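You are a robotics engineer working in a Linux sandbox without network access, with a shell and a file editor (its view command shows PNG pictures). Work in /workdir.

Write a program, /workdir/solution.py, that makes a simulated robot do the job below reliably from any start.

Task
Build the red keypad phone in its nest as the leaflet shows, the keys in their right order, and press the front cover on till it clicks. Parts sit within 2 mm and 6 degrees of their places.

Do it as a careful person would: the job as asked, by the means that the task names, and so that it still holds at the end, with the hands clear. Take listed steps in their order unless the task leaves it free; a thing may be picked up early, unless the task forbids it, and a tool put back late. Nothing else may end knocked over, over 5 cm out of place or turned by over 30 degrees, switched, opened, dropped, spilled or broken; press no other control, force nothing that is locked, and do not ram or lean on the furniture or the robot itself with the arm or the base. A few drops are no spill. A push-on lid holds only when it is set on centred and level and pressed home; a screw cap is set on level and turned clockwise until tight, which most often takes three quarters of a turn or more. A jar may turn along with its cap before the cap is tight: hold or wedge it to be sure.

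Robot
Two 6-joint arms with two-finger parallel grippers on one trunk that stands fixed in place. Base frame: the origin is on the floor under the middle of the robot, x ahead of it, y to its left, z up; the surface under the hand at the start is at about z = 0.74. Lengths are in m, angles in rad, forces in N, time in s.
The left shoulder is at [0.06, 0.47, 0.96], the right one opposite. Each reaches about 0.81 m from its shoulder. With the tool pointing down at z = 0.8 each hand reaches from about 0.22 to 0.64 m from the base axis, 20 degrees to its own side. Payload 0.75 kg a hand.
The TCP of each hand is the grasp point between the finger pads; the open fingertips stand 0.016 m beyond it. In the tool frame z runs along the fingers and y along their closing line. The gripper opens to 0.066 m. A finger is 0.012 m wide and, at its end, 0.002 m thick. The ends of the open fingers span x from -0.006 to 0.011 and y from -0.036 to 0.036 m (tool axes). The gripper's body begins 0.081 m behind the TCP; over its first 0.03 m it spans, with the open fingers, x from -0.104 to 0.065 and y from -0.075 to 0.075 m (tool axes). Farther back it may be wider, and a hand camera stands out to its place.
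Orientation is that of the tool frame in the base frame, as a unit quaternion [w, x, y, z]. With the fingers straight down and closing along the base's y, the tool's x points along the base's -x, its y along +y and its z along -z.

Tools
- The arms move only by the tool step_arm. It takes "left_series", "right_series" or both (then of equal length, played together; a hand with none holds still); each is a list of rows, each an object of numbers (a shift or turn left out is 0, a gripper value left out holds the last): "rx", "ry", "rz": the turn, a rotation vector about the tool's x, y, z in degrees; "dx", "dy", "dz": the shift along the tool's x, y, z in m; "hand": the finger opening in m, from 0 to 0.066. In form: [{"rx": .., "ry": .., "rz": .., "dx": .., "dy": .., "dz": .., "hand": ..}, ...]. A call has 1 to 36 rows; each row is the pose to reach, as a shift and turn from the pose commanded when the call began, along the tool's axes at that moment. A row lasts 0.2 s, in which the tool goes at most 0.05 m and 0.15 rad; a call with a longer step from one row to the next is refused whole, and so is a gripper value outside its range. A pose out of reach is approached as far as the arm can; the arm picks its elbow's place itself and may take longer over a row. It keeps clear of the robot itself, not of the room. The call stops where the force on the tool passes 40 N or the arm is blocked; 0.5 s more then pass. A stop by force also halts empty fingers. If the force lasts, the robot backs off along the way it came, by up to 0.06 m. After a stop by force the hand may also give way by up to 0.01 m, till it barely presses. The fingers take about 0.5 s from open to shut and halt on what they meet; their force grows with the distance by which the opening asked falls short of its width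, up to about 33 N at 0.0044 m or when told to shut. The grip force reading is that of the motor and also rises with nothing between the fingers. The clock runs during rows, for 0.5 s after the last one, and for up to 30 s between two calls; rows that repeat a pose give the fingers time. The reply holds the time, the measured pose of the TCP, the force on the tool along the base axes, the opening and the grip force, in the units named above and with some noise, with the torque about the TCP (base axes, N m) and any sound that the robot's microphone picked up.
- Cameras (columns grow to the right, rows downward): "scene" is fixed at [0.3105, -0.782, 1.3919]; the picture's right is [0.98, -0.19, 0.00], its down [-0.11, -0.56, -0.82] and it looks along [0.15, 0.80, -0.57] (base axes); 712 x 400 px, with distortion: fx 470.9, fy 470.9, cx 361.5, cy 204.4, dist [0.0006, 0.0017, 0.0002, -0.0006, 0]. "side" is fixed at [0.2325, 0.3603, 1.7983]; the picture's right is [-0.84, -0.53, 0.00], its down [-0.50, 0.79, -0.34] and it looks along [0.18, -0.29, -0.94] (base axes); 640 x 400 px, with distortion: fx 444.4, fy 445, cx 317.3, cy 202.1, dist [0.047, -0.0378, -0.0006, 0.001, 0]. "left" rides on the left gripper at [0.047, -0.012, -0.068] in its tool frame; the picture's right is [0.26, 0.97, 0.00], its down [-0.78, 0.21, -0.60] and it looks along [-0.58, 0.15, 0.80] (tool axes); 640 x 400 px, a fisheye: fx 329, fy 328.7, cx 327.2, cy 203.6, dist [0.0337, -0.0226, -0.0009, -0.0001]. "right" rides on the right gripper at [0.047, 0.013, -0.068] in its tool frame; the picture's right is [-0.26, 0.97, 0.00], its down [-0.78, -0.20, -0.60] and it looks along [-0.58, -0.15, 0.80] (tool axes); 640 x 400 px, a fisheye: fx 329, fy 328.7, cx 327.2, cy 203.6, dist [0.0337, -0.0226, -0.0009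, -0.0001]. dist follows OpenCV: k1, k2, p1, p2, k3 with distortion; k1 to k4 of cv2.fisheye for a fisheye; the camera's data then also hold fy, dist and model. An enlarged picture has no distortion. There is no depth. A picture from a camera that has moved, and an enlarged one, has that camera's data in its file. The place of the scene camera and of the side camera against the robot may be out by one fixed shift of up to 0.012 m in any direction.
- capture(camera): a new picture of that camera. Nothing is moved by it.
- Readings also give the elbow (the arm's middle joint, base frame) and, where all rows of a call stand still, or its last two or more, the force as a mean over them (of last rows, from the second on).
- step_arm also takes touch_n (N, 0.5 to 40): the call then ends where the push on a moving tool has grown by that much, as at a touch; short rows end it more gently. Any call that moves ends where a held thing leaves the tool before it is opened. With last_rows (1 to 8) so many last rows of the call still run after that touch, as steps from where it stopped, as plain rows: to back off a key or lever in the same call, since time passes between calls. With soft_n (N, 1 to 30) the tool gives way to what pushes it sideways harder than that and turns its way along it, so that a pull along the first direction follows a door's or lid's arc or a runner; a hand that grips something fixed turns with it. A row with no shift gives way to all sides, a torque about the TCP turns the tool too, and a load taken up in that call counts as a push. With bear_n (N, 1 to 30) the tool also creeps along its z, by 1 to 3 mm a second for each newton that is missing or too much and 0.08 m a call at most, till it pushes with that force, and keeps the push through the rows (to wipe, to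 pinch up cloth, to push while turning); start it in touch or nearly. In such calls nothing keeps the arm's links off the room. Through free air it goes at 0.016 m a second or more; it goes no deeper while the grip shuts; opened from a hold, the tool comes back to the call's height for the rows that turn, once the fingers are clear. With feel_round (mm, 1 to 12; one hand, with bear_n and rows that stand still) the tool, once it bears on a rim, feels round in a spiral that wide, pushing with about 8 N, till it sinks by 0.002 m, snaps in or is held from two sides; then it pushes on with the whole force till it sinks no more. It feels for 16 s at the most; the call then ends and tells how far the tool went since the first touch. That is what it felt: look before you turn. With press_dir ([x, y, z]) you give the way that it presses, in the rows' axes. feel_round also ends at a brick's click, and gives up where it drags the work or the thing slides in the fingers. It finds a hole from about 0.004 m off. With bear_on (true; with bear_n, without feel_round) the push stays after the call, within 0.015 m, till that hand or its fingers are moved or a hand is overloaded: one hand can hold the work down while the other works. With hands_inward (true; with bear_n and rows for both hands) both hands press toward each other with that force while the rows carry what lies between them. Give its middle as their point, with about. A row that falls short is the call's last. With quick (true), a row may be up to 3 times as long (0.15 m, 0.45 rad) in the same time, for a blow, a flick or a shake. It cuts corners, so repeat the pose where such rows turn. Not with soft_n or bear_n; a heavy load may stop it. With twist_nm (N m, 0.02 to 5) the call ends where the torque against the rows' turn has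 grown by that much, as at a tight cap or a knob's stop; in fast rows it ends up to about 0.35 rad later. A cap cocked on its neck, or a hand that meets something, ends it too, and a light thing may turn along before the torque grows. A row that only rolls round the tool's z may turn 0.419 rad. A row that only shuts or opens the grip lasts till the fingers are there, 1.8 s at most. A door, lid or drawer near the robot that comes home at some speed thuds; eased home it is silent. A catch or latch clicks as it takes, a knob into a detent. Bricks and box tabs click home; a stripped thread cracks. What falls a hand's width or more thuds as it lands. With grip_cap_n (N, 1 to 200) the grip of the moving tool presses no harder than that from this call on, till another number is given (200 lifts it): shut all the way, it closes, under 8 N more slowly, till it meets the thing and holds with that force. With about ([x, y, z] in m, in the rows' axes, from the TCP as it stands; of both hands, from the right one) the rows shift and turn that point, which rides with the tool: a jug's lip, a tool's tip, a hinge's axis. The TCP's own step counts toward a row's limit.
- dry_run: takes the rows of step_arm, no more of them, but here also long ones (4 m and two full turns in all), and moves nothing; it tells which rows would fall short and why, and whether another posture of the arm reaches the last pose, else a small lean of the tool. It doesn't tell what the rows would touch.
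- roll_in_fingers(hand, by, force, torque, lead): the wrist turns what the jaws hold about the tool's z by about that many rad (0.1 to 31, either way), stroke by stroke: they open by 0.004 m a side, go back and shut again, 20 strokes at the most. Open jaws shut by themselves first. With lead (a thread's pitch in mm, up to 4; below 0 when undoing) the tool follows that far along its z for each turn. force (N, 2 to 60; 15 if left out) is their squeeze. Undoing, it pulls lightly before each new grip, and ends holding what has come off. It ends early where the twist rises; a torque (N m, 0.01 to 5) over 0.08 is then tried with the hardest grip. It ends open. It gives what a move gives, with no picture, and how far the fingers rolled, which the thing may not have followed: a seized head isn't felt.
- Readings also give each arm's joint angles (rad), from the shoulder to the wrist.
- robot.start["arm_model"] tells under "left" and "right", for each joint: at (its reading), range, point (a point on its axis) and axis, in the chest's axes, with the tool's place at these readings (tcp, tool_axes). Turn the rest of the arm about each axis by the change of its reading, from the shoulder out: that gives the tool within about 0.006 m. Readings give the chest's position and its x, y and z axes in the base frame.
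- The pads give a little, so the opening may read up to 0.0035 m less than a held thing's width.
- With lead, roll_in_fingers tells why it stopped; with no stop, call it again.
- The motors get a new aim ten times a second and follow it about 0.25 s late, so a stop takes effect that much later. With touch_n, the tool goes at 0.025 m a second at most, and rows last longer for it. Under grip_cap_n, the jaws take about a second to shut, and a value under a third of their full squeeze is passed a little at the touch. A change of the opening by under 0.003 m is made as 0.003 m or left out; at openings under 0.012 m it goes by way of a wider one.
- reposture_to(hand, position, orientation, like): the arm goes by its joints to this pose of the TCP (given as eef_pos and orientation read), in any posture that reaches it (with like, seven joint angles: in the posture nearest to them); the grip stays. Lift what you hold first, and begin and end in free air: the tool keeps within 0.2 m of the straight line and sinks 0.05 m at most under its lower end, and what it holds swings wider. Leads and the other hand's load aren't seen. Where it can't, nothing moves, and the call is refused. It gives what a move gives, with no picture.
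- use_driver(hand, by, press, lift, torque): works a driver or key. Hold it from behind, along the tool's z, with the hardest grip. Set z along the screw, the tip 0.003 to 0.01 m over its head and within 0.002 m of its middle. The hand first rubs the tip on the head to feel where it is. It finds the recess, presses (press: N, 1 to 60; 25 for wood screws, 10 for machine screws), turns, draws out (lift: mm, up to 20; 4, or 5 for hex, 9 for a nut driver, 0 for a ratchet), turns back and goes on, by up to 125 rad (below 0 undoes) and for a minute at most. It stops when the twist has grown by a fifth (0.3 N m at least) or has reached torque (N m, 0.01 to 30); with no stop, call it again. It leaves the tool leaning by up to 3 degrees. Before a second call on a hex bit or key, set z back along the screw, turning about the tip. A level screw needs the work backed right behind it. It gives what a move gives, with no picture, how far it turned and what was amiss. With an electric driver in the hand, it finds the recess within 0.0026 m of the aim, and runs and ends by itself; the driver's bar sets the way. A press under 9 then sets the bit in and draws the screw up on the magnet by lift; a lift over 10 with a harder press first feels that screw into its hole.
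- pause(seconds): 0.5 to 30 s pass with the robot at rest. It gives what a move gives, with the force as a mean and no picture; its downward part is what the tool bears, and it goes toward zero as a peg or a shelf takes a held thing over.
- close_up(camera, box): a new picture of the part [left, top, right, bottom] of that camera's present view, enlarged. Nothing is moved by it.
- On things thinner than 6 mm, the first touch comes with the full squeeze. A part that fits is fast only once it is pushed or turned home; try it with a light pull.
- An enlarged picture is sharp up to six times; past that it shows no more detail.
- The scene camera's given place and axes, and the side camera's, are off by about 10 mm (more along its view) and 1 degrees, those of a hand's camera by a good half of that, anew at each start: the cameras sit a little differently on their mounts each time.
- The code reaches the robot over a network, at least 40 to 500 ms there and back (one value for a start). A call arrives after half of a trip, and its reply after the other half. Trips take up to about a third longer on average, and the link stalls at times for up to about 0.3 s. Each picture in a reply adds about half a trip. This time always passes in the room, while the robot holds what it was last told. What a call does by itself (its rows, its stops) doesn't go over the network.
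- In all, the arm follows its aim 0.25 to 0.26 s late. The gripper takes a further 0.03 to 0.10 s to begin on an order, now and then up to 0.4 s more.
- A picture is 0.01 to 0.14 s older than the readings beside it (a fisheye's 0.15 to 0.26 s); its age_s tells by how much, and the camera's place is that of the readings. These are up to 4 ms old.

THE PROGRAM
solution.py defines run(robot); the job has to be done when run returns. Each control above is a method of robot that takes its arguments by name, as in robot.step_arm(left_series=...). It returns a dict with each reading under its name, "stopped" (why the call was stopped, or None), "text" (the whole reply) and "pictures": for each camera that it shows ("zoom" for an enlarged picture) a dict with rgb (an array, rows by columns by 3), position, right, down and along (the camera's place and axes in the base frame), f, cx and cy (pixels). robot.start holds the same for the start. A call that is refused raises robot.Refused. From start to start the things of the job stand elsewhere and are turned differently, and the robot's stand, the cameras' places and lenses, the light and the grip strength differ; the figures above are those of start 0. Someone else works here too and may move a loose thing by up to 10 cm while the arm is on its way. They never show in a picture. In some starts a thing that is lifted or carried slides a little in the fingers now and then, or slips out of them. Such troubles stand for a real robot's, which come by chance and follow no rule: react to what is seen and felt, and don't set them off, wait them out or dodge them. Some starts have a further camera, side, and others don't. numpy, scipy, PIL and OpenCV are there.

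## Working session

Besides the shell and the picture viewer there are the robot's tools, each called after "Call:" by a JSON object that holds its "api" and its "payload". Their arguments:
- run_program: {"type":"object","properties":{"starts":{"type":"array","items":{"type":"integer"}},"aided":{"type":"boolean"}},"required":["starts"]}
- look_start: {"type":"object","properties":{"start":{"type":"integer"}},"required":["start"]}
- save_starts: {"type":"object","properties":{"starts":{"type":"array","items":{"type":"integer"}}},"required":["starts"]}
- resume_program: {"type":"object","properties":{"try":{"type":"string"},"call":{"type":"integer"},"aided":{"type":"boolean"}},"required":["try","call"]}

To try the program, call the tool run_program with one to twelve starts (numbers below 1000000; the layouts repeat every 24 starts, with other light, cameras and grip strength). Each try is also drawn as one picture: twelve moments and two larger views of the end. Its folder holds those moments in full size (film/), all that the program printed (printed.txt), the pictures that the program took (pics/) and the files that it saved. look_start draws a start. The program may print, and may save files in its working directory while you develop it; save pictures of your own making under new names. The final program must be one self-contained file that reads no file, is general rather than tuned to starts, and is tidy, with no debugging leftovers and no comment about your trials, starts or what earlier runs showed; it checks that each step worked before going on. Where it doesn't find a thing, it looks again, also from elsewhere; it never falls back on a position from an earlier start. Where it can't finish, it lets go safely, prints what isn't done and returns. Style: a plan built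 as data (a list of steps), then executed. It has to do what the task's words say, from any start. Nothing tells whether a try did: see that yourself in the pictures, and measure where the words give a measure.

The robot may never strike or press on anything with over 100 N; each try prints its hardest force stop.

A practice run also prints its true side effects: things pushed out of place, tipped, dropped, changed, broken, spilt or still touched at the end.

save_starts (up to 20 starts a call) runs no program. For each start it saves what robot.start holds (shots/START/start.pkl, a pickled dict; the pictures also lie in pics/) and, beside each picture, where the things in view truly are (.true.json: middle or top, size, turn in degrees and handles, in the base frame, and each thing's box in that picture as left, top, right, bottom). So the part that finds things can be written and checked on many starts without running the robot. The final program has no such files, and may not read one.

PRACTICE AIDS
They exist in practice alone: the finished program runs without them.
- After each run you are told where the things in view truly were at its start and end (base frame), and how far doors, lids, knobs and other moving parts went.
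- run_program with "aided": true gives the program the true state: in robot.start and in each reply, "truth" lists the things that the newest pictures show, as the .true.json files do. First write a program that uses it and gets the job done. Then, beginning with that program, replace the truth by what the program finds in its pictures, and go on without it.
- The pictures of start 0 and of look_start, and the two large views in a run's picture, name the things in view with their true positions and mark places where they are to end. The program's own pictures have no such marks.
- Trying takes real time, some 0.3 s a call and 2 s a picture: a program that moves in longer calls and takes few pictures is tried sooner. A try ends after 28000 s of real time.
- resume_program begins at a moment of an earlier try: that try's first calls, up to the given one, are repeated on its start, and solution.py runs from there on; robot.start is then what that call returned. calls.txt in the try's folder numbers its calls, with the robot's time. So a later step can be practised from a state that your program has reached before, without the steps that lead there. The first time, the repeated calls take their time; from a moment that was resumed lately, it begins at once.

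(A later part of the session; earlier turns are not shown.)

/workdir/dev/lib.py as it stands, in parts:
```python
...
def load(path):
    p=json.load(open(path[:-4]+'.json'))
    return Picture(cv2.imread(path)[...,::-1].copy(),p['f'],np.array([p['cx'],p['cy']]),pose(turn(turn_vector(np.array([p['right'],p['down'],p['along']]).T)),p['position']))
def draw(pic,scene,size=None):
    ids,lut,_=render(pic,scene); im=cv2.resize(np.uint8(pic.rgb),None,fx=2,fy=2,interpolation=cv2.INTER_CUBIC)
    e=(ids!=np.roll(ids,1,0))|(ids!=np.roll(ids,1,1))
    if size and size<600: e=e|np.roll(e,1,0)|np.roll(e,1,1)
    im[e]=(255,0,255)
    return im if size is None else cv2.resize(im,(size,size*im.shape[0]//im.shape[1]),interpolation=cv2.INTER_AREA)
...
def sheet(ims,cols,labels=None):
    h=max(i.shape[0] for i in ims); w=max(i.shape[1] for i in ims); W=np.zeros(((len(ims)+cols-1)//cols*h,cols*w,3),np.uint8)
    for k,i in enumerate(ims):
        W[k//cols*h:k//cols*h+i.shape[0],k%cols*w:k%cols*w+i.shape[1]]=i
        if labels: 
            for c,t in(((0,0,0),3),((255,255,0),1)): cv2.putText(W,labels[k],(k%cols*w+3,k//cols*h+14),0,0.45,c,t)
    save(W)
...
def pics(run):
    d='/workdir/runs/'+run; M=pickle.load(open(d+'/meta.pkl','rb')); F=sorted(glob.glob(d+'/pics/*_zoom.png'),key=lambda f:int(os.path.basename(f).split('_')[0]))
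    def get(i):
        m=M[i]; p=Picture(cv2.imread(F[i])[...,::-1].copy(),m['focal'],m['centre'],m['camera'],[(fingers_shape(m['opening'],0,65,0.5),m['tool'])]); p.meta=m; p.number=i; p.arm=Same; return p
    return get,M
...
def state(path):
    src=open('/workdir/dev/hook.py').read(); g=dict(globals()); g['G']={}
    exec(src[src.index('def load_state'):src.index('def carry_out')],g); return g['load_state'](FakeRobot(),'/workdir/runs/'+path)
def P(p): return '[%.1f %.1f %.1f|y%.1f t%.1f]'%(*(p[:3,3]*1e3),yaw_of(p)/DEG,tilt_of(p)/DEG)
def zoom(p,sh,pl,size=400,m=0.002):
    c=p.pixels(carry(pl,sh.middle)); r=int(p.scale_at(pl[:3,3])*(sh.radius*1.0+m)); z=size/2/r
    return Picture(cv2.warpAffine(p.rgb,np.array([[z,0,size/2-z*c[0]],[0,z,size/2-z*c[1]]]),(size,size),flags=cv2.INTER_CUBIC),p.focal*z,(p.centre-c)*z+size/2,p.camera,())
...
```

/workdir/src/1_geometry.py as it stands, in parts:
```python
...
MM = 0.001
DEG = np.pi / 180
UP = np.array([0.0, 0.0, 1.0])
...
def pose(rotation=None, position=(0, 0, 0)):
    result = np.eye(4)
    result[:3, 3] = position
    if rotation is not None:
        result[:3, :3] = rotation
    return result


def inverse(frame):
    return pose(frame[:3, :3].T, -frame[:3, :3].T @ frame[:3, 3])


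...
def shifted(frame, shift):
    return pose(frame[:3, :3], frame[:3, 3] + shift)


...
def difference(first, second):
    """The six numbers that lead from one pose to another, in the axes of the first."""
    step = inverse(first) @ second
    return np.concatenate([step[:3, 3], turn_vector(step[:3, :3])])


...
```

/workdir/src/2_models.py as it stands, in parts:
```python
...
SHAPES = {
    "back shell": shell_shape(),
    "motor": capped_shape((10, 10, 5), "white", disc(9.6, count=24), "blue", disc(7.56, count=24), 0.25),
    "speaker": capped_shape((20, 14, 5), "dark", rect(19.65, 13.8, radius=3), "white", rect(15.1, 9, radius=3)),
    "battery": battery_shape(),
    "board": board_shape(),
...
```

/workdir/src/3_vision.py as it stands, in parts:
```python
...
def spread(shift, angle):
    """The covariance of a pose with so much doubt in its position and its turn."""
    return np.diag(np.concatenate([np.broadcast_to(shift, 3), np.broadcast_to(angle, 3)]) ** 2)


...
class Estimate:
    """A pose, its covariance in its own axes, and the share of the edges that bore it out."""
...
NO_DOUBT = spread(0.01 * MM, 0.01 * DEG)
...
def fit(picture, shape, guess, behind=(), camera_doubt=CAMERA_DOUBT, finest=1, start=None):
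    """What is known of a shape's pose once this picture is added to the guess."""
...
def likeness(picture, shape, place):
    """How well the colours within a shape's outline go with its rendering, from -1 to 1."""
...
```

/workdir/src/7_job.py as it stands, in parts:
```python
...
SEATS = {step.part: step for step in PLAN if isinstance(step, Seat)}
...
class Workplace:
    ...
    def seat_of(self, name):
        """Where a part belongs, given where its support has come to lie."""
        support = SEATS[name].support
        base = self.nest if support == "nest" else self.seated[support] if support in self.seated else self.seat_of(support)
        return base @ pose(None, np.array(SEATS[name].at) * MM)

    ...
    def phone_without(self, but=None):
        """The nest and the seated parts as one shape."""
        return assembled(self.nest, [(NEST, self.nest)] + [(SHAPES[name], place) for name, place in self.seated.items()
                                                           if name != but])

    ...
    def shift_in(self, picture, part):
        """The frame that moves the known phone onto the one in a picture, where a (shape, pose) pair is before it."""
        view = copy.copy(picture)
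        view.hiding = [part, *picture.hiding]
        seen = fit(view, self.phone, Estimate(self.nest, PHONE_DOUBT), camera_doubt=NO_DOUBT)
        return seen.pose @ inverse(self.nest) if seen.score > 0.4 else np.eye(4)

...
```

```bash
cd /workdir/dev; export OMP_NUM_THREADS=1 OPENBLAS_NUM_THREADS=1; cat > a5.py <<'E'
from lib import *
run='025_start2'
get,M=pics(run); SEEN=pickle.load(open('/workdir/runs/%s/seen.pkl'%run,'rb'))
def D(a,b):
    d=difference(a,b); return '(%.2f %.2f %.2f|%.1f %.1f %.1f)'%(*(d[:3]*1e3),*(d[3:]/DEG))
ims=[];lab=[]
for st,name,ks in ((5,'earpiece',(119,120,121,122,123)),(6,'display',(134,135,136)),(7,'key frame',(147,156)),(8,'call row',(173,174,175,176,177,182,183,184,185,186))):
    w=state(run+'/state_%d.pkl'%st)
    for nominal in (1,):
        if nominal:
            names=list(w.seated); w.seated={}
            for n in names: w.seated[n]=w.seat_of(n)
            w.phone=w.phone_without()
        sup=SEATS[name].support
        for k in ks:
            p=get(k); c=[s[2] for s in SEEN if s[0]==k and s[1]==name]
            if not c: continue
            held=c[-1]
            sh=w.shift_in(p,(SHAPES[name],held))
            v=copy.copy(p); v.hiding=[(SHAPES[name],held),*p.hiding]
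            e0=fit(v,w.phone,Estimate(sh@w.nest,NO_DOUBT),camera_doubt=NO_DOUBT)
            e=fit(v,SHAPES[sup],Estimate(sh@w.seated[sup],spread(np.array([1,1,0.7])*MM,np.array([0.3,0.3,1])*DEG)),[(w.phone_without(sup),sh@w.nest)],NO_DOUBT)
            s=w.seat_of(name); s2=e.pose@inverse(w.seated[sup])@s
            h=fit(p,SHAPES[name],Estimate(held,spread(0.7*MM,2*DEG)),[(w.phone,sh@w.nest)],NO_DOUBT)
            print(k,name[:5],'phone',D(s,sh@s),'%.2f'%e0.score,'sup',D(s,s2),'%.2f'%e.score,'held',D(held,h.pose),'%.2f'%h.score)
            if k in(120,135,174,183):
                q=zoom(p,SHAPES[name],held,600,0.012); q.hiding=p.hiding
                ims.append(cv2.resize(draw(q,[(w.phone_without(sup),sh@w.nest),(SHAPES[sup],e.pose),(SHAPES[name],h.pose)]),(800,800),interpolation=cv2.INTER_AREA)); lab.append(str(k))
sheet(ims,2,lab)
E
python a5.py
```

```text
119 earpi phone (-0.28 0.35 -0.66|-0.8 -0.7 -0.1) 0.51 sup (-0.21 0.57 -0.11|-0.6 -0.6 -0.3) 0.75 held (-0.02 0.02 0.01|0.5 -0.0 0.5) 0.91
120 earpi phone (-0.37 0.20 -0.19|-0.3 -0.6 -0.0) 0.54 sup (-0.29 0.38 0.30|-0.2 -0.6 -0.1) 0.71 held (0.02 0.04 0.03|0.6 -0.0 -0.1) 0.93
121 earpi phone (-0.16 0.36 -0.12|-0.5 -0.7 -0.1) 0.51 sup (0.09 0.53 0.27|-0.4 -0.6 -0.3) 0.69 held (-0.04 0.04 -0.01|0.3 0.1 -0.1) 0.97
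122 earpi phone (-0.27 -0.36 1.07|0.4 0.1 -0.0) 0.65 sup (-0.48 -0.46 0.93|0.4 -0.0 -0.0) 0.76 held (-0.13 0.05 -0.02|0.5 0.1 -0.3) 0.97
123 earpi phone (-0.34 -0.53 1.02|0.5 0.1 0.0) 0.64 sup (-0.47 -0.63 0.81|0.4 -0.0 0.1) 0.68 held (-0.05 0.01 0.04|0.4 0.1 0.1) 0.95
134 displ phone (0.25 -0.78 1.10|0.6 -0.2 0.1) 0.61 sup (0.30 -0.77 0.89|0.3 -0.5 -0.0) 0.66 held (0.00 0.01 -0.00|0.2 0.0 0.0) 0.91
135 displ phone (-0.87 -0.80 0.74|0.2 -1.4 0.1) 0.48 sup (-0.81 -0.80 0.73|0.1 -1.1 -0.1) 0.60 held (-0.04 0.04 0.08|-0.1 0.1 -0.1) 0.94
136 displ phone (-0.66 -0.96 0.62|0.5 -1.4 0.2) 0.48 sup (-0.68 -0.88 0.69|0.2 -1.0 0.0) 0.65 held (-0.06 0.06 0.10|-0.2 0.1 -0.1) 0.92
156 key f phone (-0.57 -0.74 -0.18|0.6 -1.1 -0.1) 0.74 sup (-0.67 -0.79 0.20|0.1 -0.8 -0.2) 0.83 held (-0.04 -0.02 0.04|-0.1 -0.3 -0.0) 0.76
173 call  phone (0.25 -0.23 -0.14|0.3 -0.7 0.3) 0.61 sup (-0.04 0.18 0.21|-0.1 -0.7 0.4) 0.66 held (-0.00 0.00 0.02|-0.1 0.0 -0.0) 0.83
174 call  phone (0.47 0.51 0.05|0.1 0.1 0.3) 0.69 sup (0.85 0.41 -0.82|-0.8 0.2 0.1) 0.82 held (0.01 0.01 -0.02|0.1 -0.1 -0.0) 0.84
175 call  phone (0.46 0.28 0.42|0.0 0.2 0.1) 0.64 sup (0.83 0.28 -0.00|-0.6 0.2 0.0) 0.73 held (0.01 0.07 0.04|0.5 -0.0 0.1) 0.84
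176 call  phone (0.81 0.41 -0.05|0.1 0.4 0.1) 0.70 sup (1.31 0.34 -1.02|-0.9 0.3 -0.2) 0.84 held (-0.07 0.06 0.20|-0.1 0.3 -0.1) 0.84
177 call  phone (0.83 0.56 0.08|-0.1 0.4 0.0) 0.72 sup (1.22 0.43 -0.87|-1.0 0.4 -0.2) 0.84 held (-0.02 -0.12 0.07|-1.3 -0.0 0.0) 0.83
182 call  phone (-0.16 -0.43 0.36|0.2 -0.6 -0.1) 0.70 sup (-0.27 -0.47 0.27|0.2 -0.7 0.0) 0.87 held (-0.22 -0.61 0.90|-3.7 1.0 0.3) 0.60
183 call  phone (0.07 -0.27 0.33|0.1 0.0 -0.1) 0.75 sup (0.13 -0.27 0.32|0.1 -0.2 -0.2) 0.89 held (0.28 0.33 -0.28|2.4 -1.9 -0.4) 0.67
184 call  phone (0.23 -0.03 0.26|-0.0 0.1 0.1) 0.72 sup (0.47 0.01 0.32|-0.1 0.3 -0.1) 0.87 held (0.35 0.45 -0.48|3.1 -2.1 -0.5) 0.64
185 call  phone (0.44 0.30 0.27|0.1 0.6 -0.0) 0.66 sup (0.83 0.35 0.39|0.0 0.1 -0.3) 0.87 held (0.27 0.25 -0.30|1.7 -2.0 -0.4) 0.63
186 call  phone (0.58 -0.04 -0.05|-0.0 0.1 -0.0) 0.61 sup (0.76 0.00 0.22|0.0 -0.1 -0.2) 0.89 held (0.00 -0.03 0.17|0.1 -0.4 -0.1) 0.75
```

View /workdir/dev/v.png

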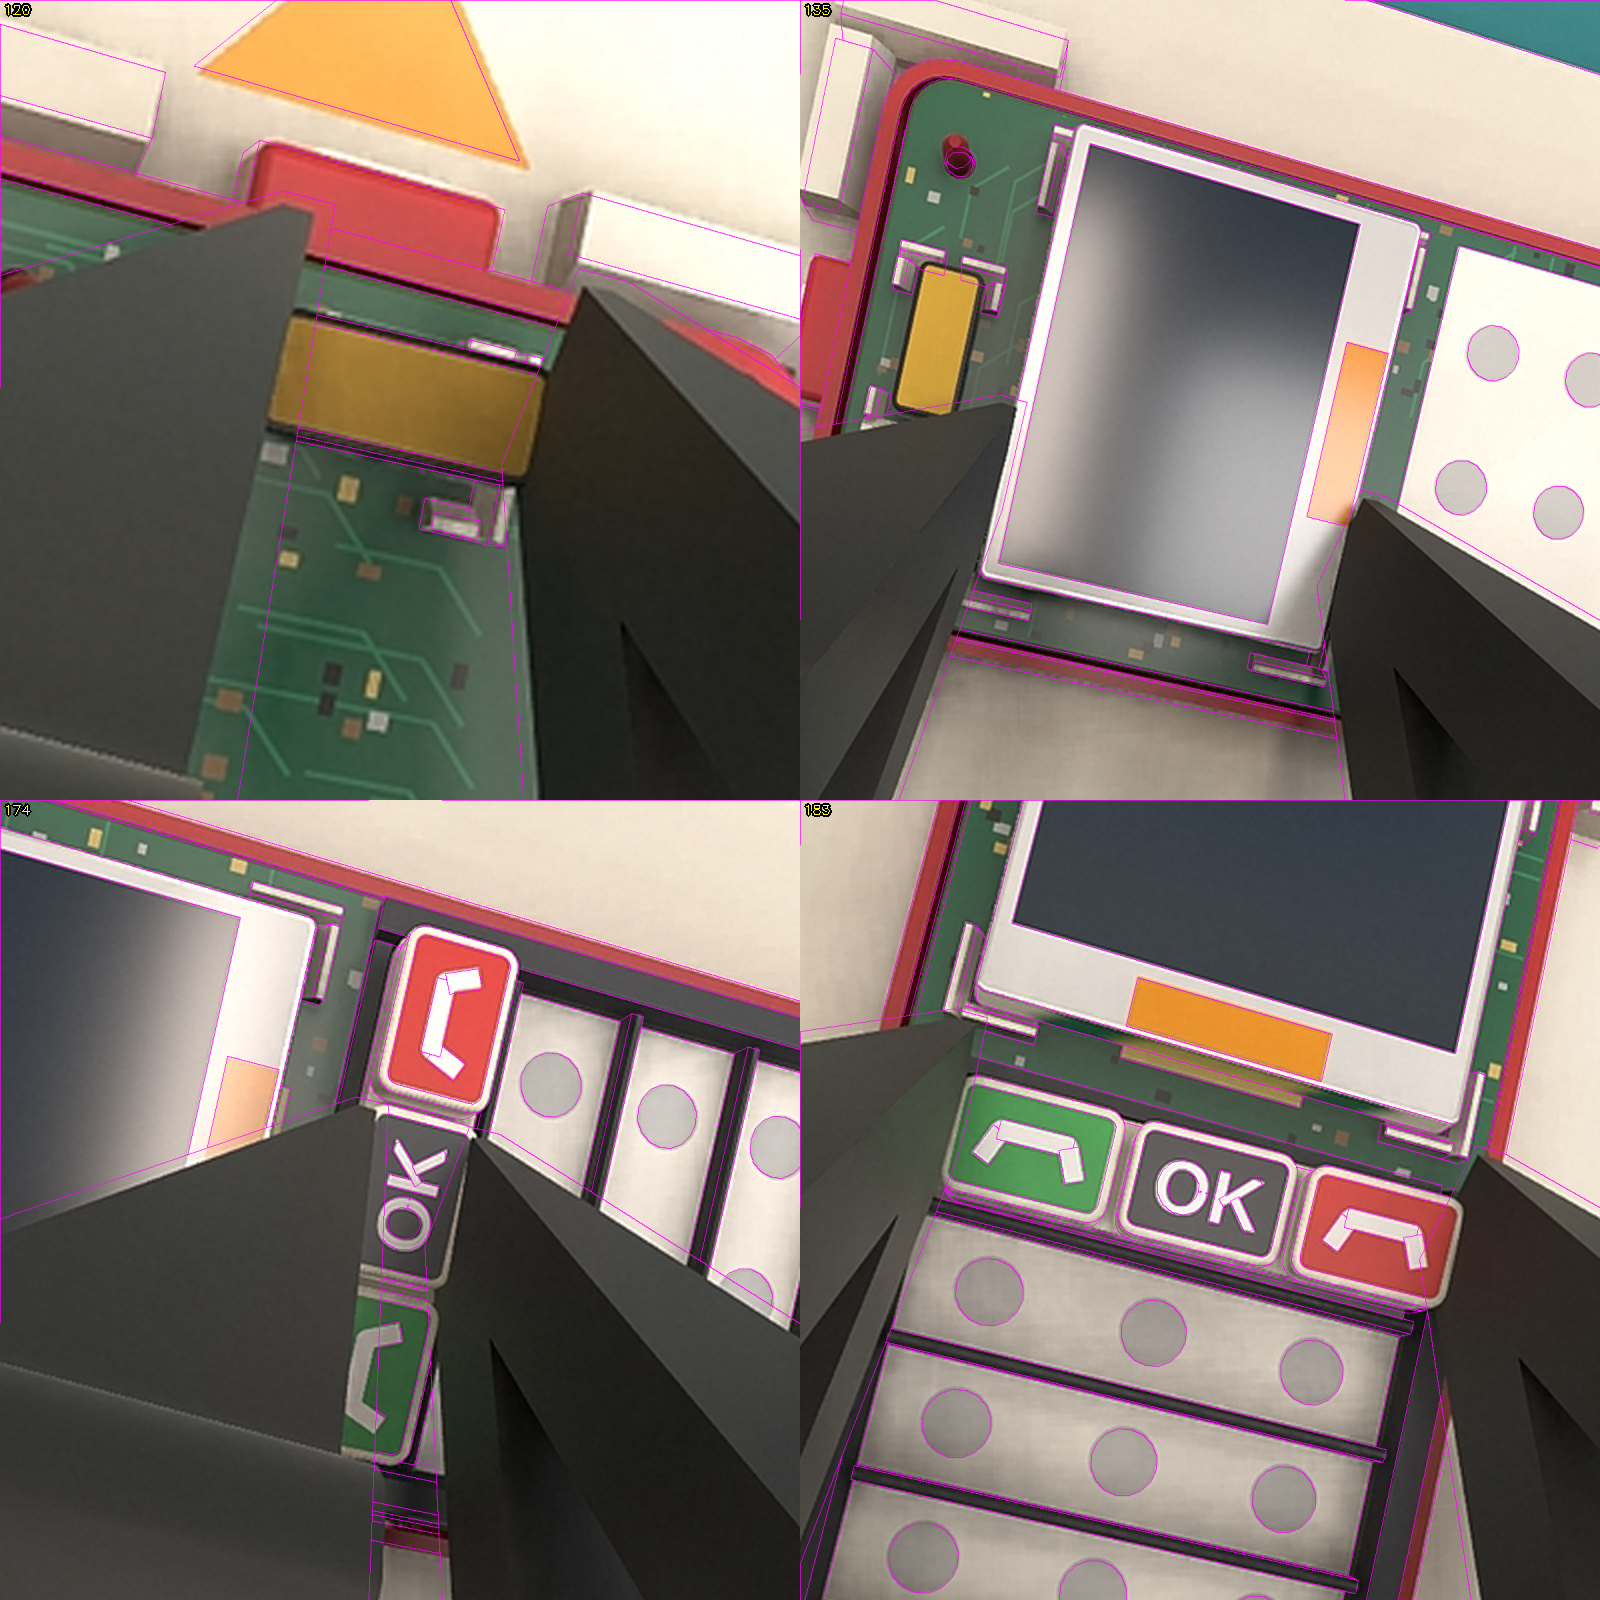

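```bash
cd /workdir/dev; export OMP_NUM_THREADS=1 OPENBLAS_NUM_THREADS=1; (awk '$1>=500 && $1<=507 || $1>=524 && $1<=531' ../runs/025_start0/calls.log;  awk '$1>=812 && $1<=817 || $1>=872 && $1<=877' ../runs/025_start2/calls.log )| sed 's/aim.*r-a/r-a/' | cut -c1-120; grep -h "cal left" ../runs/025_start[02]/log.txt | cut -c1-130; sed -n '/^def likeness/,/^def /p' ../src/3_vision.py; cat > a6.py <<'E'
from lib import *
run='025_start2'
get,M=pics(run); SEEN=pickle.load(open('/workdir/runs/%s/seen.pkl'%run,'rb'))
w=state(run+'/state_7.pkl'); name='key frame'; sh=SHAPES[name]
for k,k0 in((147,146),(151,150),(146,146),(156,156)):
    p=get(k); h=[s[2] for s in SEEN if s[0]==k0][-1]
    g=M[k]['tool']@inverse(M[k0]['tool'])@h
    if k==151: g=shifted(h,UP*0.03)
    for d in((1*MM,3*DEG),(4*MM,12*DEG)):
        e=fit(p,sh,Estimate(g,spread(*d)),[(w.phone,w.nest)],NO_DOUBT); print(k,P(g),P(e.pose),'%.2f'%e.score,'%.2f'%likeness(p,sh,e.pose))
E
python a6.py
```

```text
 501  826.1 l follow   n3 r-a [0.28, 0.31, 0.11, 0.03, 0.04, 0.47] tip [279.2, -24.6, 754.1] F [1.0, -1.1, 2.6]
 502  827.0 l settle   n1 r-a [0.23, 0.31, 0.93, -0.1, -0.18, 0.51] tip [279.8, -26.3, 751.0] F [-6.3, 8.6, 2.3]
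 503  827.9 l settle   n1 r-a [0.17, 1.51, 0.41, 0.21, 0.19, 0.09] tip [278.6, -26.4, 750.9] F [-0.4, -0.7, -2.0]
 504  829.3 l follow   n4 r-a [-0.02, -0.33, 0.4, -0.07, 0.02, 0.32] tip [277.2, -24.7, 745.7] F [-2.5, 6.1, 7.4]
 505  830.8 l follow   n4 r-a [0.04, -0.69, 0.39, -0.18, -0.13, 0.32] tip [277.7, -25.0, 745.6] F [-0.7, 4.4, 10.6]
 506  832.7 l grip     n2 r-a [0.07, -0.47, -0.0, -0.19, -0.19, 0.24] tip [279.2, -26.6, 745.5] F [1.1, -2.2, 10.0]
 507  834.9 l follow   n4 r-a [-0.0, 3.16, 0.31, -0.1, -0.9, 0.37] tip [279.5, -25.0, 769.2] F [-0.3, 1.0, 0.8]
 524  872.3 l follow   n4 r-a [-0.4, 0.19, 0.17, 0.36, -0.14, -0.52] tip [289.7, -2.6, 752.2] F [0.9, -3.3, 2.9]
 525  873.3 l settle   n1 r-a [-0.36, 0.33, 0.81, 0.21, -0.13, -0.45] tip [291.6, -5.7, 750.3] F [-5.4, 9.1, 1.6]
 526  874.2 l settle   n1 r-a [-0.34, 1.26, 0.58, 0.04, -0.21, -0.06] tip [292.3, -5.8, 750.7] F [-1.4, 2.0, -0.5]
 527  875.0 l settle   n1 r-a [-0.35, 1.2, 0.55, 0.12, -0.3, -0.19] tip [293.2, -5.1, 750.6] F [0.0, 1.0, -0.6]
 528  876.5 l follow   n4 r-a [0.09, -0.41, 0.7, -0.38, -0.63, 0.37] tip [292.7, -3.6, 744.5] F [-1.7, 3.9, 8.5]
 529  878.0 l follow   n4 r-a [0.01, -0.68, 0.44, -0.08, -0.2, 0.17] tip [293.0, -3.9, 744.3] F [1.0, 1.1, 16.4]
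 530  879.9 l grip     n2 r-a [0.14, -0.51, 0.11, -0.19, -0.02, 0.17] tip [294.2, -4.4, 744.3] F [-1.7, 1.7, 11.4]
 531  882.3 l follow   n7 r-a [0.07, 4.48, 0.71, -0.38, -1.92, 1.01] tip [295.1, -3.3, 757.5] F [-0.1, -1.2, -0.1]
 813 1197.7 l follow   n4 r-a [0.03, 0.27, 0.04, 0.04, -0.04, -0.06] tip [254.2, 61.0, 753.2] F [0.9, 0.3, 2.2]
 814 1198.5 l settle   n1 r-a [0.0, 0.27, 0.99, 0.07, -0.56, 0.15] tip [256.4, 57.2, 751.0] F [-7.0, 12.9, 3.2]
 815 1199.9 l follow   n4 r-a [-0.02, -0.28, 0.16, -0.07, 0.03, 0.06] tip [255.3, 58.4, 745.5] F [0.3, -1.4, 10.7]
 816 1201.3 l follow   n4 r-a [0.01, -0.63, 0.08, -0.03, 0.3, 0.18] tip [255.4, 58.2, 745.4] F [-4.3, 10.2, 12.8]
 817 1203.1 l grip     n2 r-a [-0.26, -0.47, -0.22, -0.32, 0.56, 0.15] tip [252.6, 56.6, 745.5] F [-4.8, 9.5, 13.9]
 873 1304.7 l follow   n4 r-a [0.13, 0.06, 0.45, 0.07, -0.38, -0.02] tip [298.4, -62.2, 755.6] F [1.5, -3.2, 2.8]
 874 1305.7 l follow   n2 r-a [-0.01, 0.25, 1.09, -0.29, -0.55, 0.32] tip [298.6, -63.7, 751.5] F [-6.9, 12.9, 2.2]
 875 1307.1 l follow   n4 r-a [0.04, -0.04, 0.12, 0.02, -0.08, 0.08] tip [298.6, -62.7, 745.1] F [-0.8, 2.4, 7.7]
 876 1308.5 l follow   n4 r-a [0.04, -0.51, 0.4, -0.16, -0.08, 0.16] tip [298.8, -62.9, 745.0] F [-1.7, 4.6, 10.3]
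 877 1310.3 l grip     n2 r-a [0.15, -0.31, 0.04, 0.15, -0.1, 0.15] tip [301.3, -63.3, 744.8] F [-2.7, 7.8, 7.9]
  73  141.8 cal left off [ 0.3 -0.1  0.1  0.  -0.9  3.3] mount [ 3.2 -5.  -3.6] [ 0.3  1.1 -0.2] nest [539.7 78.9 741.2|y-90.0 t0.
  71  126.0 cal left off [ 1.2 -0.1  0.  -1.3  2.9  0.6] mount [-4.8  1.2 -0.6] [ 0.1  0.3 -0.7] nest [531.3 31.5 741.6|y-89.2 t0.
def likeness(picture, shape, place):
    """How well the colours within a shape's outline go with its rendering, from -1 to 1."""
    reduction = max(int(picture.scale_at(place[:3, 3]) * shape.radius / 90), 1)
    part = picture.cut_out(carry(place, shape.corners), reduction)
    canvas, colours, first = render(part, [(shape, place)])
    drawn = cv2.GaussianBlur(cv2.resize(colours[canvas], tuple(part.size), interpolation=cv2.INTER_AREA), (0, 0), 0.9)
    within = cv2.erode(np.uint8(canvas >= first), np.ones((5, 5), np.uint8))[::OVERSAMPLE, ::OVERSAMPLE] > 0
    if within.sum() < 12:
        return 0.0
    drawn, shown = drawn[within] - drawn[within].mean(axis=0), part.rgb[within] - part.rgb[within].mean(axis=0)
    return float((drawn * shown).sum() / np.sqrt((drawn ** 2 + 4).sum() * (shown ** 2 + 4).sum()))


def standing_out(picture, shape, place):
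147 [505.1 30.6 771.6|y-89.4 t0.3] [505.0 30.7 771.7|y-89.5 t0.4] 0.79 0.37
147 [505.1 30.6 771.6|y-89.4 t0.3] [505.0 30.7 771.7|y-89.5 t0.5] 0.80 0.37
151 [361.2 76.4 771.6|y-29.5 t0.2] [362.0 76.4 768.8|y-29.6 t0.7] 0.91 0.37
151 [361.2 76.4 771.6|y-29.5 t0.2] [362.1 76.3 768.7|y-29.6 t0.6] 0.90 0.37
146 [246.0 68.7 769.5|y30.2 t0.4] [246.0 68.7 769.5|y30.1 t0.5] 0.86 0.49
146 [246.0 68.7 769.5|y30.2 t0.4] [246.0 68.7 769.5|y30.1 t0.4] 0.86 0.49
156 [505.5 31.2 771.4|y-89.3 t0.4] [505.5 31.3 771.6|y-89.4 t0.5] 0.71 0.39
156 [505.5 31.2 771.4|y-89.3 t0.4] [505.5 31.3 771.5|y-89.4 t0.5] 0.71 0.40
```

```bash
cd /workdir/dev; grep -h -B1 "land short" ../runs/025_*/log.txt | grep settle | awk '{print $5}' | sort -n | uniq -c | awk '{printf "%s:%s ", $2,$1}'; echo; awk '$1>=629 && $1<=646 || $1>=1030 && $1<=1045' ../runs/025_start2/calls.log | sed 's/ F .*//' | cut -c1-170
```

```text
0:19 1:13 2:12 3:17 4:11 5:9 6:13 7:5 8:9 9:4 10:3 11:3 12:1 15:2 17:2 
 630  933.9 l follow   n2 aim [-47.11, 59.55, 46.74, 30.7, 40.15, 113.82] r-a [0.02, 3.35, 0.11, 0.03, 0.14, -0.16] tip [589.2, 31.5, 771.6]
 631  934.7 l settle   n1 aim [-46.75, 59.58, 47.24, 28.93, 40.15, 115.93] r-a [-0.19, 3.2, 0.23, 0.25, -0.16, -0.36] tip [586.0, 31.9, 767.2]
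 632  935.5 l settle   n1 aim [-46.68, 59.94, 46.33, 28.88, 40.5, 116.03] r-a [-0.14, 2.65, 1.15, -0.27, -0.31, 0.2] tip [585.9, 32.4, 768.5]
 633  936.3 l settle   n1 aim [-46.74, 61.28, 46.23, 29.05, 40.6, 115.86] r-a [-0.11, 1.36, 0.82, 0.19, -0.1, -0.25] tip [587.8, 32.7, 771.1]
 634  937.1 l settle   n1 aim [-46.86, 61.09, 46.76, 28.95, 40.39, 115.92] r-a [-0.02, 1.62, 0.16, 0.46, 0.2, -0.3] tip [588.1, 32.6, 771.2]
 635  937.9 l settle   n1 aim [-46.87, 60.87, 47.01, 28.87, 40.32, 115.88] r-a [0.01, 1.78, 0.18, 0.04, 0.09, -0.14] tip [586.8, 32.3, 769.8]
 636  938.7 l settle   n1 aim [-46.78, 61.06, 46.43, 28.97, 40.4, 115.97] r-a [-0.08, 1.51, 0.52, -0.45, 0.23, 0.13] tip [586.7, 31.5, 771.6]
 637  939.5 l settle   n1 aim [-46.7, 61.62, 46.8, 29.1, 40.24, 115.83] r-a [-0.16, 1.11, 0.1, -0.1, 0.04, -0.13] tip [587.9, 31.1, 771.2]
 638  940.2 l settle   n1 aim [-46.74, 60.22, 47.2, 29.14, 40.28, 115.83] r-a [-0.11, 2.41, -0.09, -0.36, 0.4, 0.32] tip [586.5, 32.7, 770.0]
 639  941.0 l settle   n1 aim [-46.74, 61.69, 46.29, 29.17, 40.27, 115.75] r-a [-0.04, 1.04, 0.36, -0.81, 0.14, 0.73] tip [587.9, 30.5, 772.0]
 640  942.0 l settle   n1 aim [-46.74, 60.42, 47.2, 29.28, 40.2, 115.63] r-a [-0.05, 2.27, -0.17, -0.16, 0.14, 0.17] tip [588.2, 32.4, 770.8]
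 641  942.8 l settle   n1 aim [-46.89, 60.7, 47.15, 29.26, 40.25, 115.59] r-a [0.07, 1.9, 0.34, 0.2, -0.14, -0.5] tip [587.6, 33.3, 769.5]
 642  943.6 l settle   n1 aim [-46.92, 61.03, 46.37, 29.1, 40.38, 115.82] r-a [0.12, 1.56, 0.59, -0.03, 0.09, -0.28] tip [588.3, 32.3, 772.2]
 643  944.4 l settle   n1 aim [-46.95, 61.21, 47.27, 29.24, 40.16, 115.77] r-a [0.02, 1.42, -0.18, 0.31, 0.11, -0.38] tip [588.0, 31.7, 771.6]
 644  945.2 l settle   n1 aim [-46.81, 60.81, 47.37, 29.09, 40.18, 115.78] r-a [-0.11, 1.76, -0.18, -0.22, 0.3, 0.08] tip [586.3, 31.7, 770.6]
 645  946.0 l settle   n1 aim [-46.69, 61.61, 46.67, 29.21, 40.17, 115.79] r-a [-0.13, 1.01, 0.42, -0.24, 0.24, 0.11] tip [587.6, 32.3, 771.0]
 646  947.2 l follow   n3 aim [-46.82, 62.74, 46.75, 28.97, 40.31, 115.89] r-a [0.01, 0.19, 0.44, 0.23, -0.28, -0.29] tip [587.6, 32.6, 767.4]
1031 1552.8 l follow   n4 aim [-52.84, 56.33, 57.01, 38.49, 44.77, 105.44] r-a [-0.13, 0.39, 0.79, -0.14, 0.3, -0.08] tip [531.6, 30.9, 777.4]
1032 1553.6 l settle   n1 aim [-52.81, 56.56, 57.71, 38.8, 44.62, 105.1] r-a [-0.18, 0.35, 0.1, -0.2, 0.25, 0.09] tip [531.7, 30.7, 775.8]
1033 1554.4 l settle   n1 aim [-52.77, 55.68, 57.88, 38.84, 44.68, 105.13] r-a [-0.09, 1.26, -0.08, -0.38, 0.19, 0.39] tip [532.4, 31.7, 775.2]
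1034 1555.3 l follow   n2 aim [-53.1, 57.41, 56.89, 39.19, 44.09, 104.5] r-a [0.1, 0.44, 0.39, -0.5, 0.8, 0.29] tip [531.6, 31.0, 768.7]
1035 1556.2 l settle   n1 aim [-52.81, 56.94, 57.8, 39.21, 44.05, 104.55] r-a [-0.21, 0.95, -0.04, 0.13, 0.05, -0.22] tip [531.8, 30.6, 766.9]
1036 1556.9 l settle   n1 aim [-52.78, 56.05, 57.59, 39.07, 44.25, 104.67] r-a [-0.11, 1.8, 0.31, -0.46, 0.02, 0.41] tip [530.9, 32.2, 765.3]
1037 1557.7 l settle   n1 aim [-52.9, 56.92, 56.93, 39.22, 44.44, 104.58] r-a [0.02, 0.95, 0.9, -0.61, -0.1, 0.43] tip [531.0, 32.2, 765.4]
1038 1558.5 l settle   n1 aim [-52.91, 56.86, 56.83, 39.28, 44.48, 104.59] r-a [0.05, 0.95, 1.08, -0.7, -0.28, 0.41] tip [531.1, 32.1, 765.6]
1039 1559.3 l settle   n1 aim [-52.94, 57.03, 56.73, 39.36, 44.61, 104.56] r-a [0.07, 0.82, 1.04, 0.01, -0.28, 0.11] tip [532.9, 32.5, 767.2]
1040 1560.1 l settle   n1 aim [-53.06, 56.99, 56.82, 39.16, 44.57, 104.46] r-a [0.1, 0.88, 0.86, 0.19, -0.16, 0.17] tip [532.5, 31.9, 767.3]
1041 1560.9 l settle   n1 aim [-53.03, 56.88, 56.95, 39.11, 44.53, 104.44] r-a [0.08, 1.0, 0.67, 0.08, -0.01, 0.23] tip [532.2, 31.9, 767.3]
1042 1561.7 l settle   n1 aim [-53.02, 56.95, 56.95, 39.12, 44.47, 104.43] r-a [0.09, 0.9, 0.71, 0.03, -0.07, 0.25] tip [532.3, 31.7, 767.5]
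1043 1562.5 l settle   n1 aim [-53.05, 57.0, 57.01, 39.13, 44.47, 104.36] r-a [0.07, 0.96, 0.38, -0.01, 0.21, 0.29] tip [532.3, 31.5, 767.6]
1044 1563.3 l settle   n1 aim [-53.0, 56.63, 57.41, 39.14, 44.29, 104.35] r-a [0.03, 1.24, 0.19, -0.01, 0.15, 0.32] tip [532.1, 31.4, 767.5]
1045 1564.1 l settle   n1 aim [-52.99, 56.89, 57.21, 39.13, 44.32, 104.3] r-a [0.03, 1.04, 0.35, 0.01, 0.1, 0.36] tip [532.2, 31.4, 767.1]
```

```bash
cd /workdir/dev; cp -r ../src /tmp/src_025; cat ed.py; grep -n "TIP\b" ../src/*.py | cut -c1-150; sed -n 60,119p ../src/5_finding.py; sed -n 125,179p ../src/1_geometry.py
```

```text
def sub(path,old,new,n=1):
    path='/workdir/src/'+[f for f in __import__('os').listdir('/workdir/src') if f.startswith(str(path))][0]
    s=open(path).read(); assert s.count(old)>=1,(path,old); open(path,'w').write(s.replace(old,new) if n==0 else s.replace(old,new,n))
def between(path,a,b,new):
    path='/workdir/src/'+[f for f in __import__('os').listdir('/workdir/src') if f.startswith(str(path))][0]
    s=open(path).read(); i=s.index(a); j=s.index(b,i) if b else len(s); open(path,'w').write(s[:i]+new+s[j:])
../src/1_geometry.py:131:TIP = np.array([0.0041, 0.0, 0.0148])
../src/2_models.py:251:    inner, middle = opening / MM / 2 - 0.2, TIP[0] / MM
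../src/2_models.py:258:    tip = TIP[2] / MM
../src/4_arm.py:159:    rings = [np.column_stack([finger_section(back, side, opening, margin) * MM, np.full(4, TIP[2] - back * MM)])
../src/4_arm.py:168:OPEN_HAND = np.vstack([PALM, finger_points(0.066, (0, 30))[np.arange(64) % 16 < 4], [TIP]])
../src/4_arm.py:409:        gaze = unit(carry(inverse(self.mount), TIP + (0.005, 0, 0)))
../src/4_arm.py:484:            picture, tool = arm.photo(carry(arm.tool, TIP / 2), 0.05), arm.tool
../src/6_planner.py:13:GAZE = unit(TIP - CAMERA_MOUNT["left"][:3, 3] * (1, 0, 1))
../src/6_planner.py:59:        corner, middle = carry(tool, [TIP + downhill * TIP_WIDTH / 2, TIP + downhill * (TIP_WIDTH - touching) / 2])
../src/6_planner.py:143:        edges = carry(grasp.hold, TIP + np.outer((-0.5, 0.5), (0, grasp.width, 0))) * (1, 1, 0)
../src/7_job.py:321:            short = arm.land(shifted(tool, -UP * lowest), TIP, 8 * MM, 0.0, 0.8 * MM, 1.5 * DEG)
../src/7_job.py:323:            arm.settle(shifted(tool, away * 0.008), TIP, 1.0 * MM, 2.5 * MM, 1.5 * DEG)
../src/7_job.py:325:            short = -arm.settle(tool, TIP, 0.8 * MM, 0.45 * MM, 1.5 * DEG)[2]
../src/7_job.py:330:        self.held.pose[1, 3] += carry(inverse(tool) @ arm.tool, TIP)[1]
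../src/7_job.py:345:        arm.swing(TIP, 8 * MM)
../src/7_job.py:374:                arm.swing(TIP, guide + 2 * MM)
    for guess, picture in sorted(guesses, key=lambda pair: -pair[0].score)[:6 + 5 * len(family)]:
        name, seen = recognise(picture, family, guess)
        if rests_near(name, seen, height) and allowed(middle_of(name, seen)):
            sightings.append((conviction(picture, name, seen), name, seen))
    return [sighting for sighting in sightings if sighting[0] > 0]


def find_parts(pictures, names, known, table, with_nest=False):
    """For each of the named parts that the pictures seem to show, where it may be, the likeliest place first."""
    found = {}
    for upright, name in itertools.product((True, False), sorted(names, key=lambda name: -SHAPES[name].radius)):
        if name in found:
            continue
        others = {**known, **{other: places[0] for other, places in found.items() if face_up(places[0].pose) == "top"}}
        allowed = table.may_hold(SHAPES[name], [(SHAPES[other], seen.pose) for other, seen in others.items()], with_nest)
        family = family_of(name) if upright else {name: SHAPES[name]}
        sightings = [sighting for face in faces_of(name) if (face == "top") == upright
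                     for sighting in sightings_in(pictures, family, face, table.height, allowed)]
        for _, member, seen in sorted(sightings, key=lambda sighting: -sighting[0]):
            if member in names and all(np.linalg.norm((seen.pose - other.pose)[:2, 3]) > 0.015
                                       for other in found.get(member, ())):
                found.setdefault(member, []).append(seen)
    return found


def tilted_variants(name, guess):
    """A guess, and for a small part the same one leaning steeply to each side."""
    middle = SHAPES[name].middle
    axes = [guess.pose[:3, :3].T @ axis for axis in (guess.pose[:3, 0], np.cross(UP, guess.pose[:3, 0]))]
    leans = [turn(axis * angle) for axis in axes for angle in (-45 * DEG, 45 * DEG) if SHAPES[name].radius < SMALL]
    return [guess] + [Estimate(guess.pose @ turned_about(middle, lean), spread(3 * MM, 15 * DEG)) for lean in leans]


def in_both(pictures, name, guess, behind):
    """A part as two pictures from different sides show it: (conviction, name, estimate)."""
    first, second = pictures
    name, seen = recognise(first, family_of(name), guess, behind)
    if seen.score < LEAST_SCORE:
        return 0.0, name, seen
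    shape, ray = SHAPES[name], unit(seen.pose[:3, 3] - first.camera[:3, 3])
    depths = (0.0, -4 * MM, 4 * MM) if shape.radius < SMALL else (0.0,)
    other = max((fit(second, shape, Estimate(shifted(seen.pose, ray * depth), spread(4 * MM, 6 * DEG)), behind)
                 for depth in depths), key=lambda estimate: estimate.score)
    both = fused(seen, other)
    return min(conviction(picture, name, fit(picture, shape, Estimate(both.pose, spread(0.5 * MM, DEG)), behind))
               for picture in pictures), name, both


def study(pictures, name, guess, height, behind=()):
    """The best account of what lies near a guess, from two close pictures."""
    centre, shape = middle_of(name, guess), SHAPES[name]
    best = max((in_both(order, name, guess, behind) for order in (pictures, pictures[::-1])), key=lambda b: b[0])
    for face, order in itertools.product(faces_of(name), (pictures, pictures[::-1])):
        if best[0] > 0.4 and tilt_of(best[2].pose) < 35 * DEG:
            break
        for other in search(order[0], shape, face, max(centre[2] - shape.middle[2], height), count=1,
                            allowed=lambda points: np.linalg.norm((points - centre)[:, :2], axis=1) < 0.025):
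            for variant in tilted_variants(name, other):
                best = max(best, in_both(order, name, variant, behind), key=lambda b: b[0])
    return best
UPPER_ARM = np.array([0.06, 0.0, 0.3])
FOREARM = 0.3
HAND = 0.2
JOINT_MIN = np.array([-3.0, -1.8, 0.45, -2.6, 0.25, -2.95])
JOINT_MAX = np.array([3.0, 1.235, 3.0, 2.6, 2.0, 2.95])
FINGERS_DOWN = np.diag([-1.0, 1.0, -1.0])
TIP = np.array([0.0041, 0.0, 0.0148])


def chain(side, joints):
    """The tool's pose, with the axes of the six joints and a point on each."""
    waist = about_z(joints[0])
    upper = waist @ about_y(joints[1])
    fore = upper @ about_y(joints[2])
    rolled = fore @ about_z(joints[3])
    hand = rolled @ about_y(joints[4]) @ about_z(joints[5])
    shoulder = SHOULDER[side]
    elbow = shoulder + upper @ UPPER_ARM
    wrist = elbow + fore[:, 2] * FOREARM
    axes = np.array([UP, upper[:, 1], fore[:, 1], fore[:, 2], rolled[:, 1], hand[:, 2]])
    points = np.array([shoulder, shoulder, elbow, wrist, wrist, wrist])
    return pose(hand, wrist + hand[:, 2] * HAND), axes, points


def tool_at(side, joints):
    return chain(side, joints)[0]


def joints_at(side, tool):
    """The joints for a tool pose; the arm is stretched where the pose is too far."""
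    wrist = tool[:3, 3] - HAND * tool[:3, 2] - SHOULDER[side]
    upper, crank = np.linalg.norm(UPPER_ARM), np.arctan2(UPPER_ARM[0], UPPER_ARM[2])
    bend = np.arccos(np.clip((wrist @ wrist - upper ** 2 - FOREARM ** 2) / (2 * upper * FOREARM), -1, 1))
    waist = np.arctan2(wrist[1], wrist[0])
    slope = np.arctan2(np.hypot(wrist[0], wrist[1]), wrist[2])
    lift = slope - np.arctan2(FOREARM * np.sin(bend), upper + FOREARM * np.cos(bend)) - crank
    rest = (about_z(waist) @ about_y(lift + bend + crank)).T @ tool[:3, :3]
    return np.array([waist, lift, bend + crank, np.arctan2(rest[1, 2], rest[0, 2]),
                     np.arccos(np.clip(rest[2, 2], -1, 1)), np.arctan2(rest[2, 1], -rest[2, 0])])


def in_range(joints, slack=0.0):
    return bool((joints > JOINT_MIN + slack).all() and (joints < JOINT_MAX - slack).all())


def jacobian(side, joints, point):
    """How a point on the tool moves, and the tool turns, with each joint."""
    _, axes, points = chain(side, joints)
    return np.hstack([np.cross(axes, point - points), axes]).T


def tool_pose(position, yaw=0.0, lean=0.0):
    """Fingers down, turned about the vertical and leaning about their closing line."""
    return pose(about_z(yaw) @ FINGERS_DOWN @ about_y(lean), position)
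```

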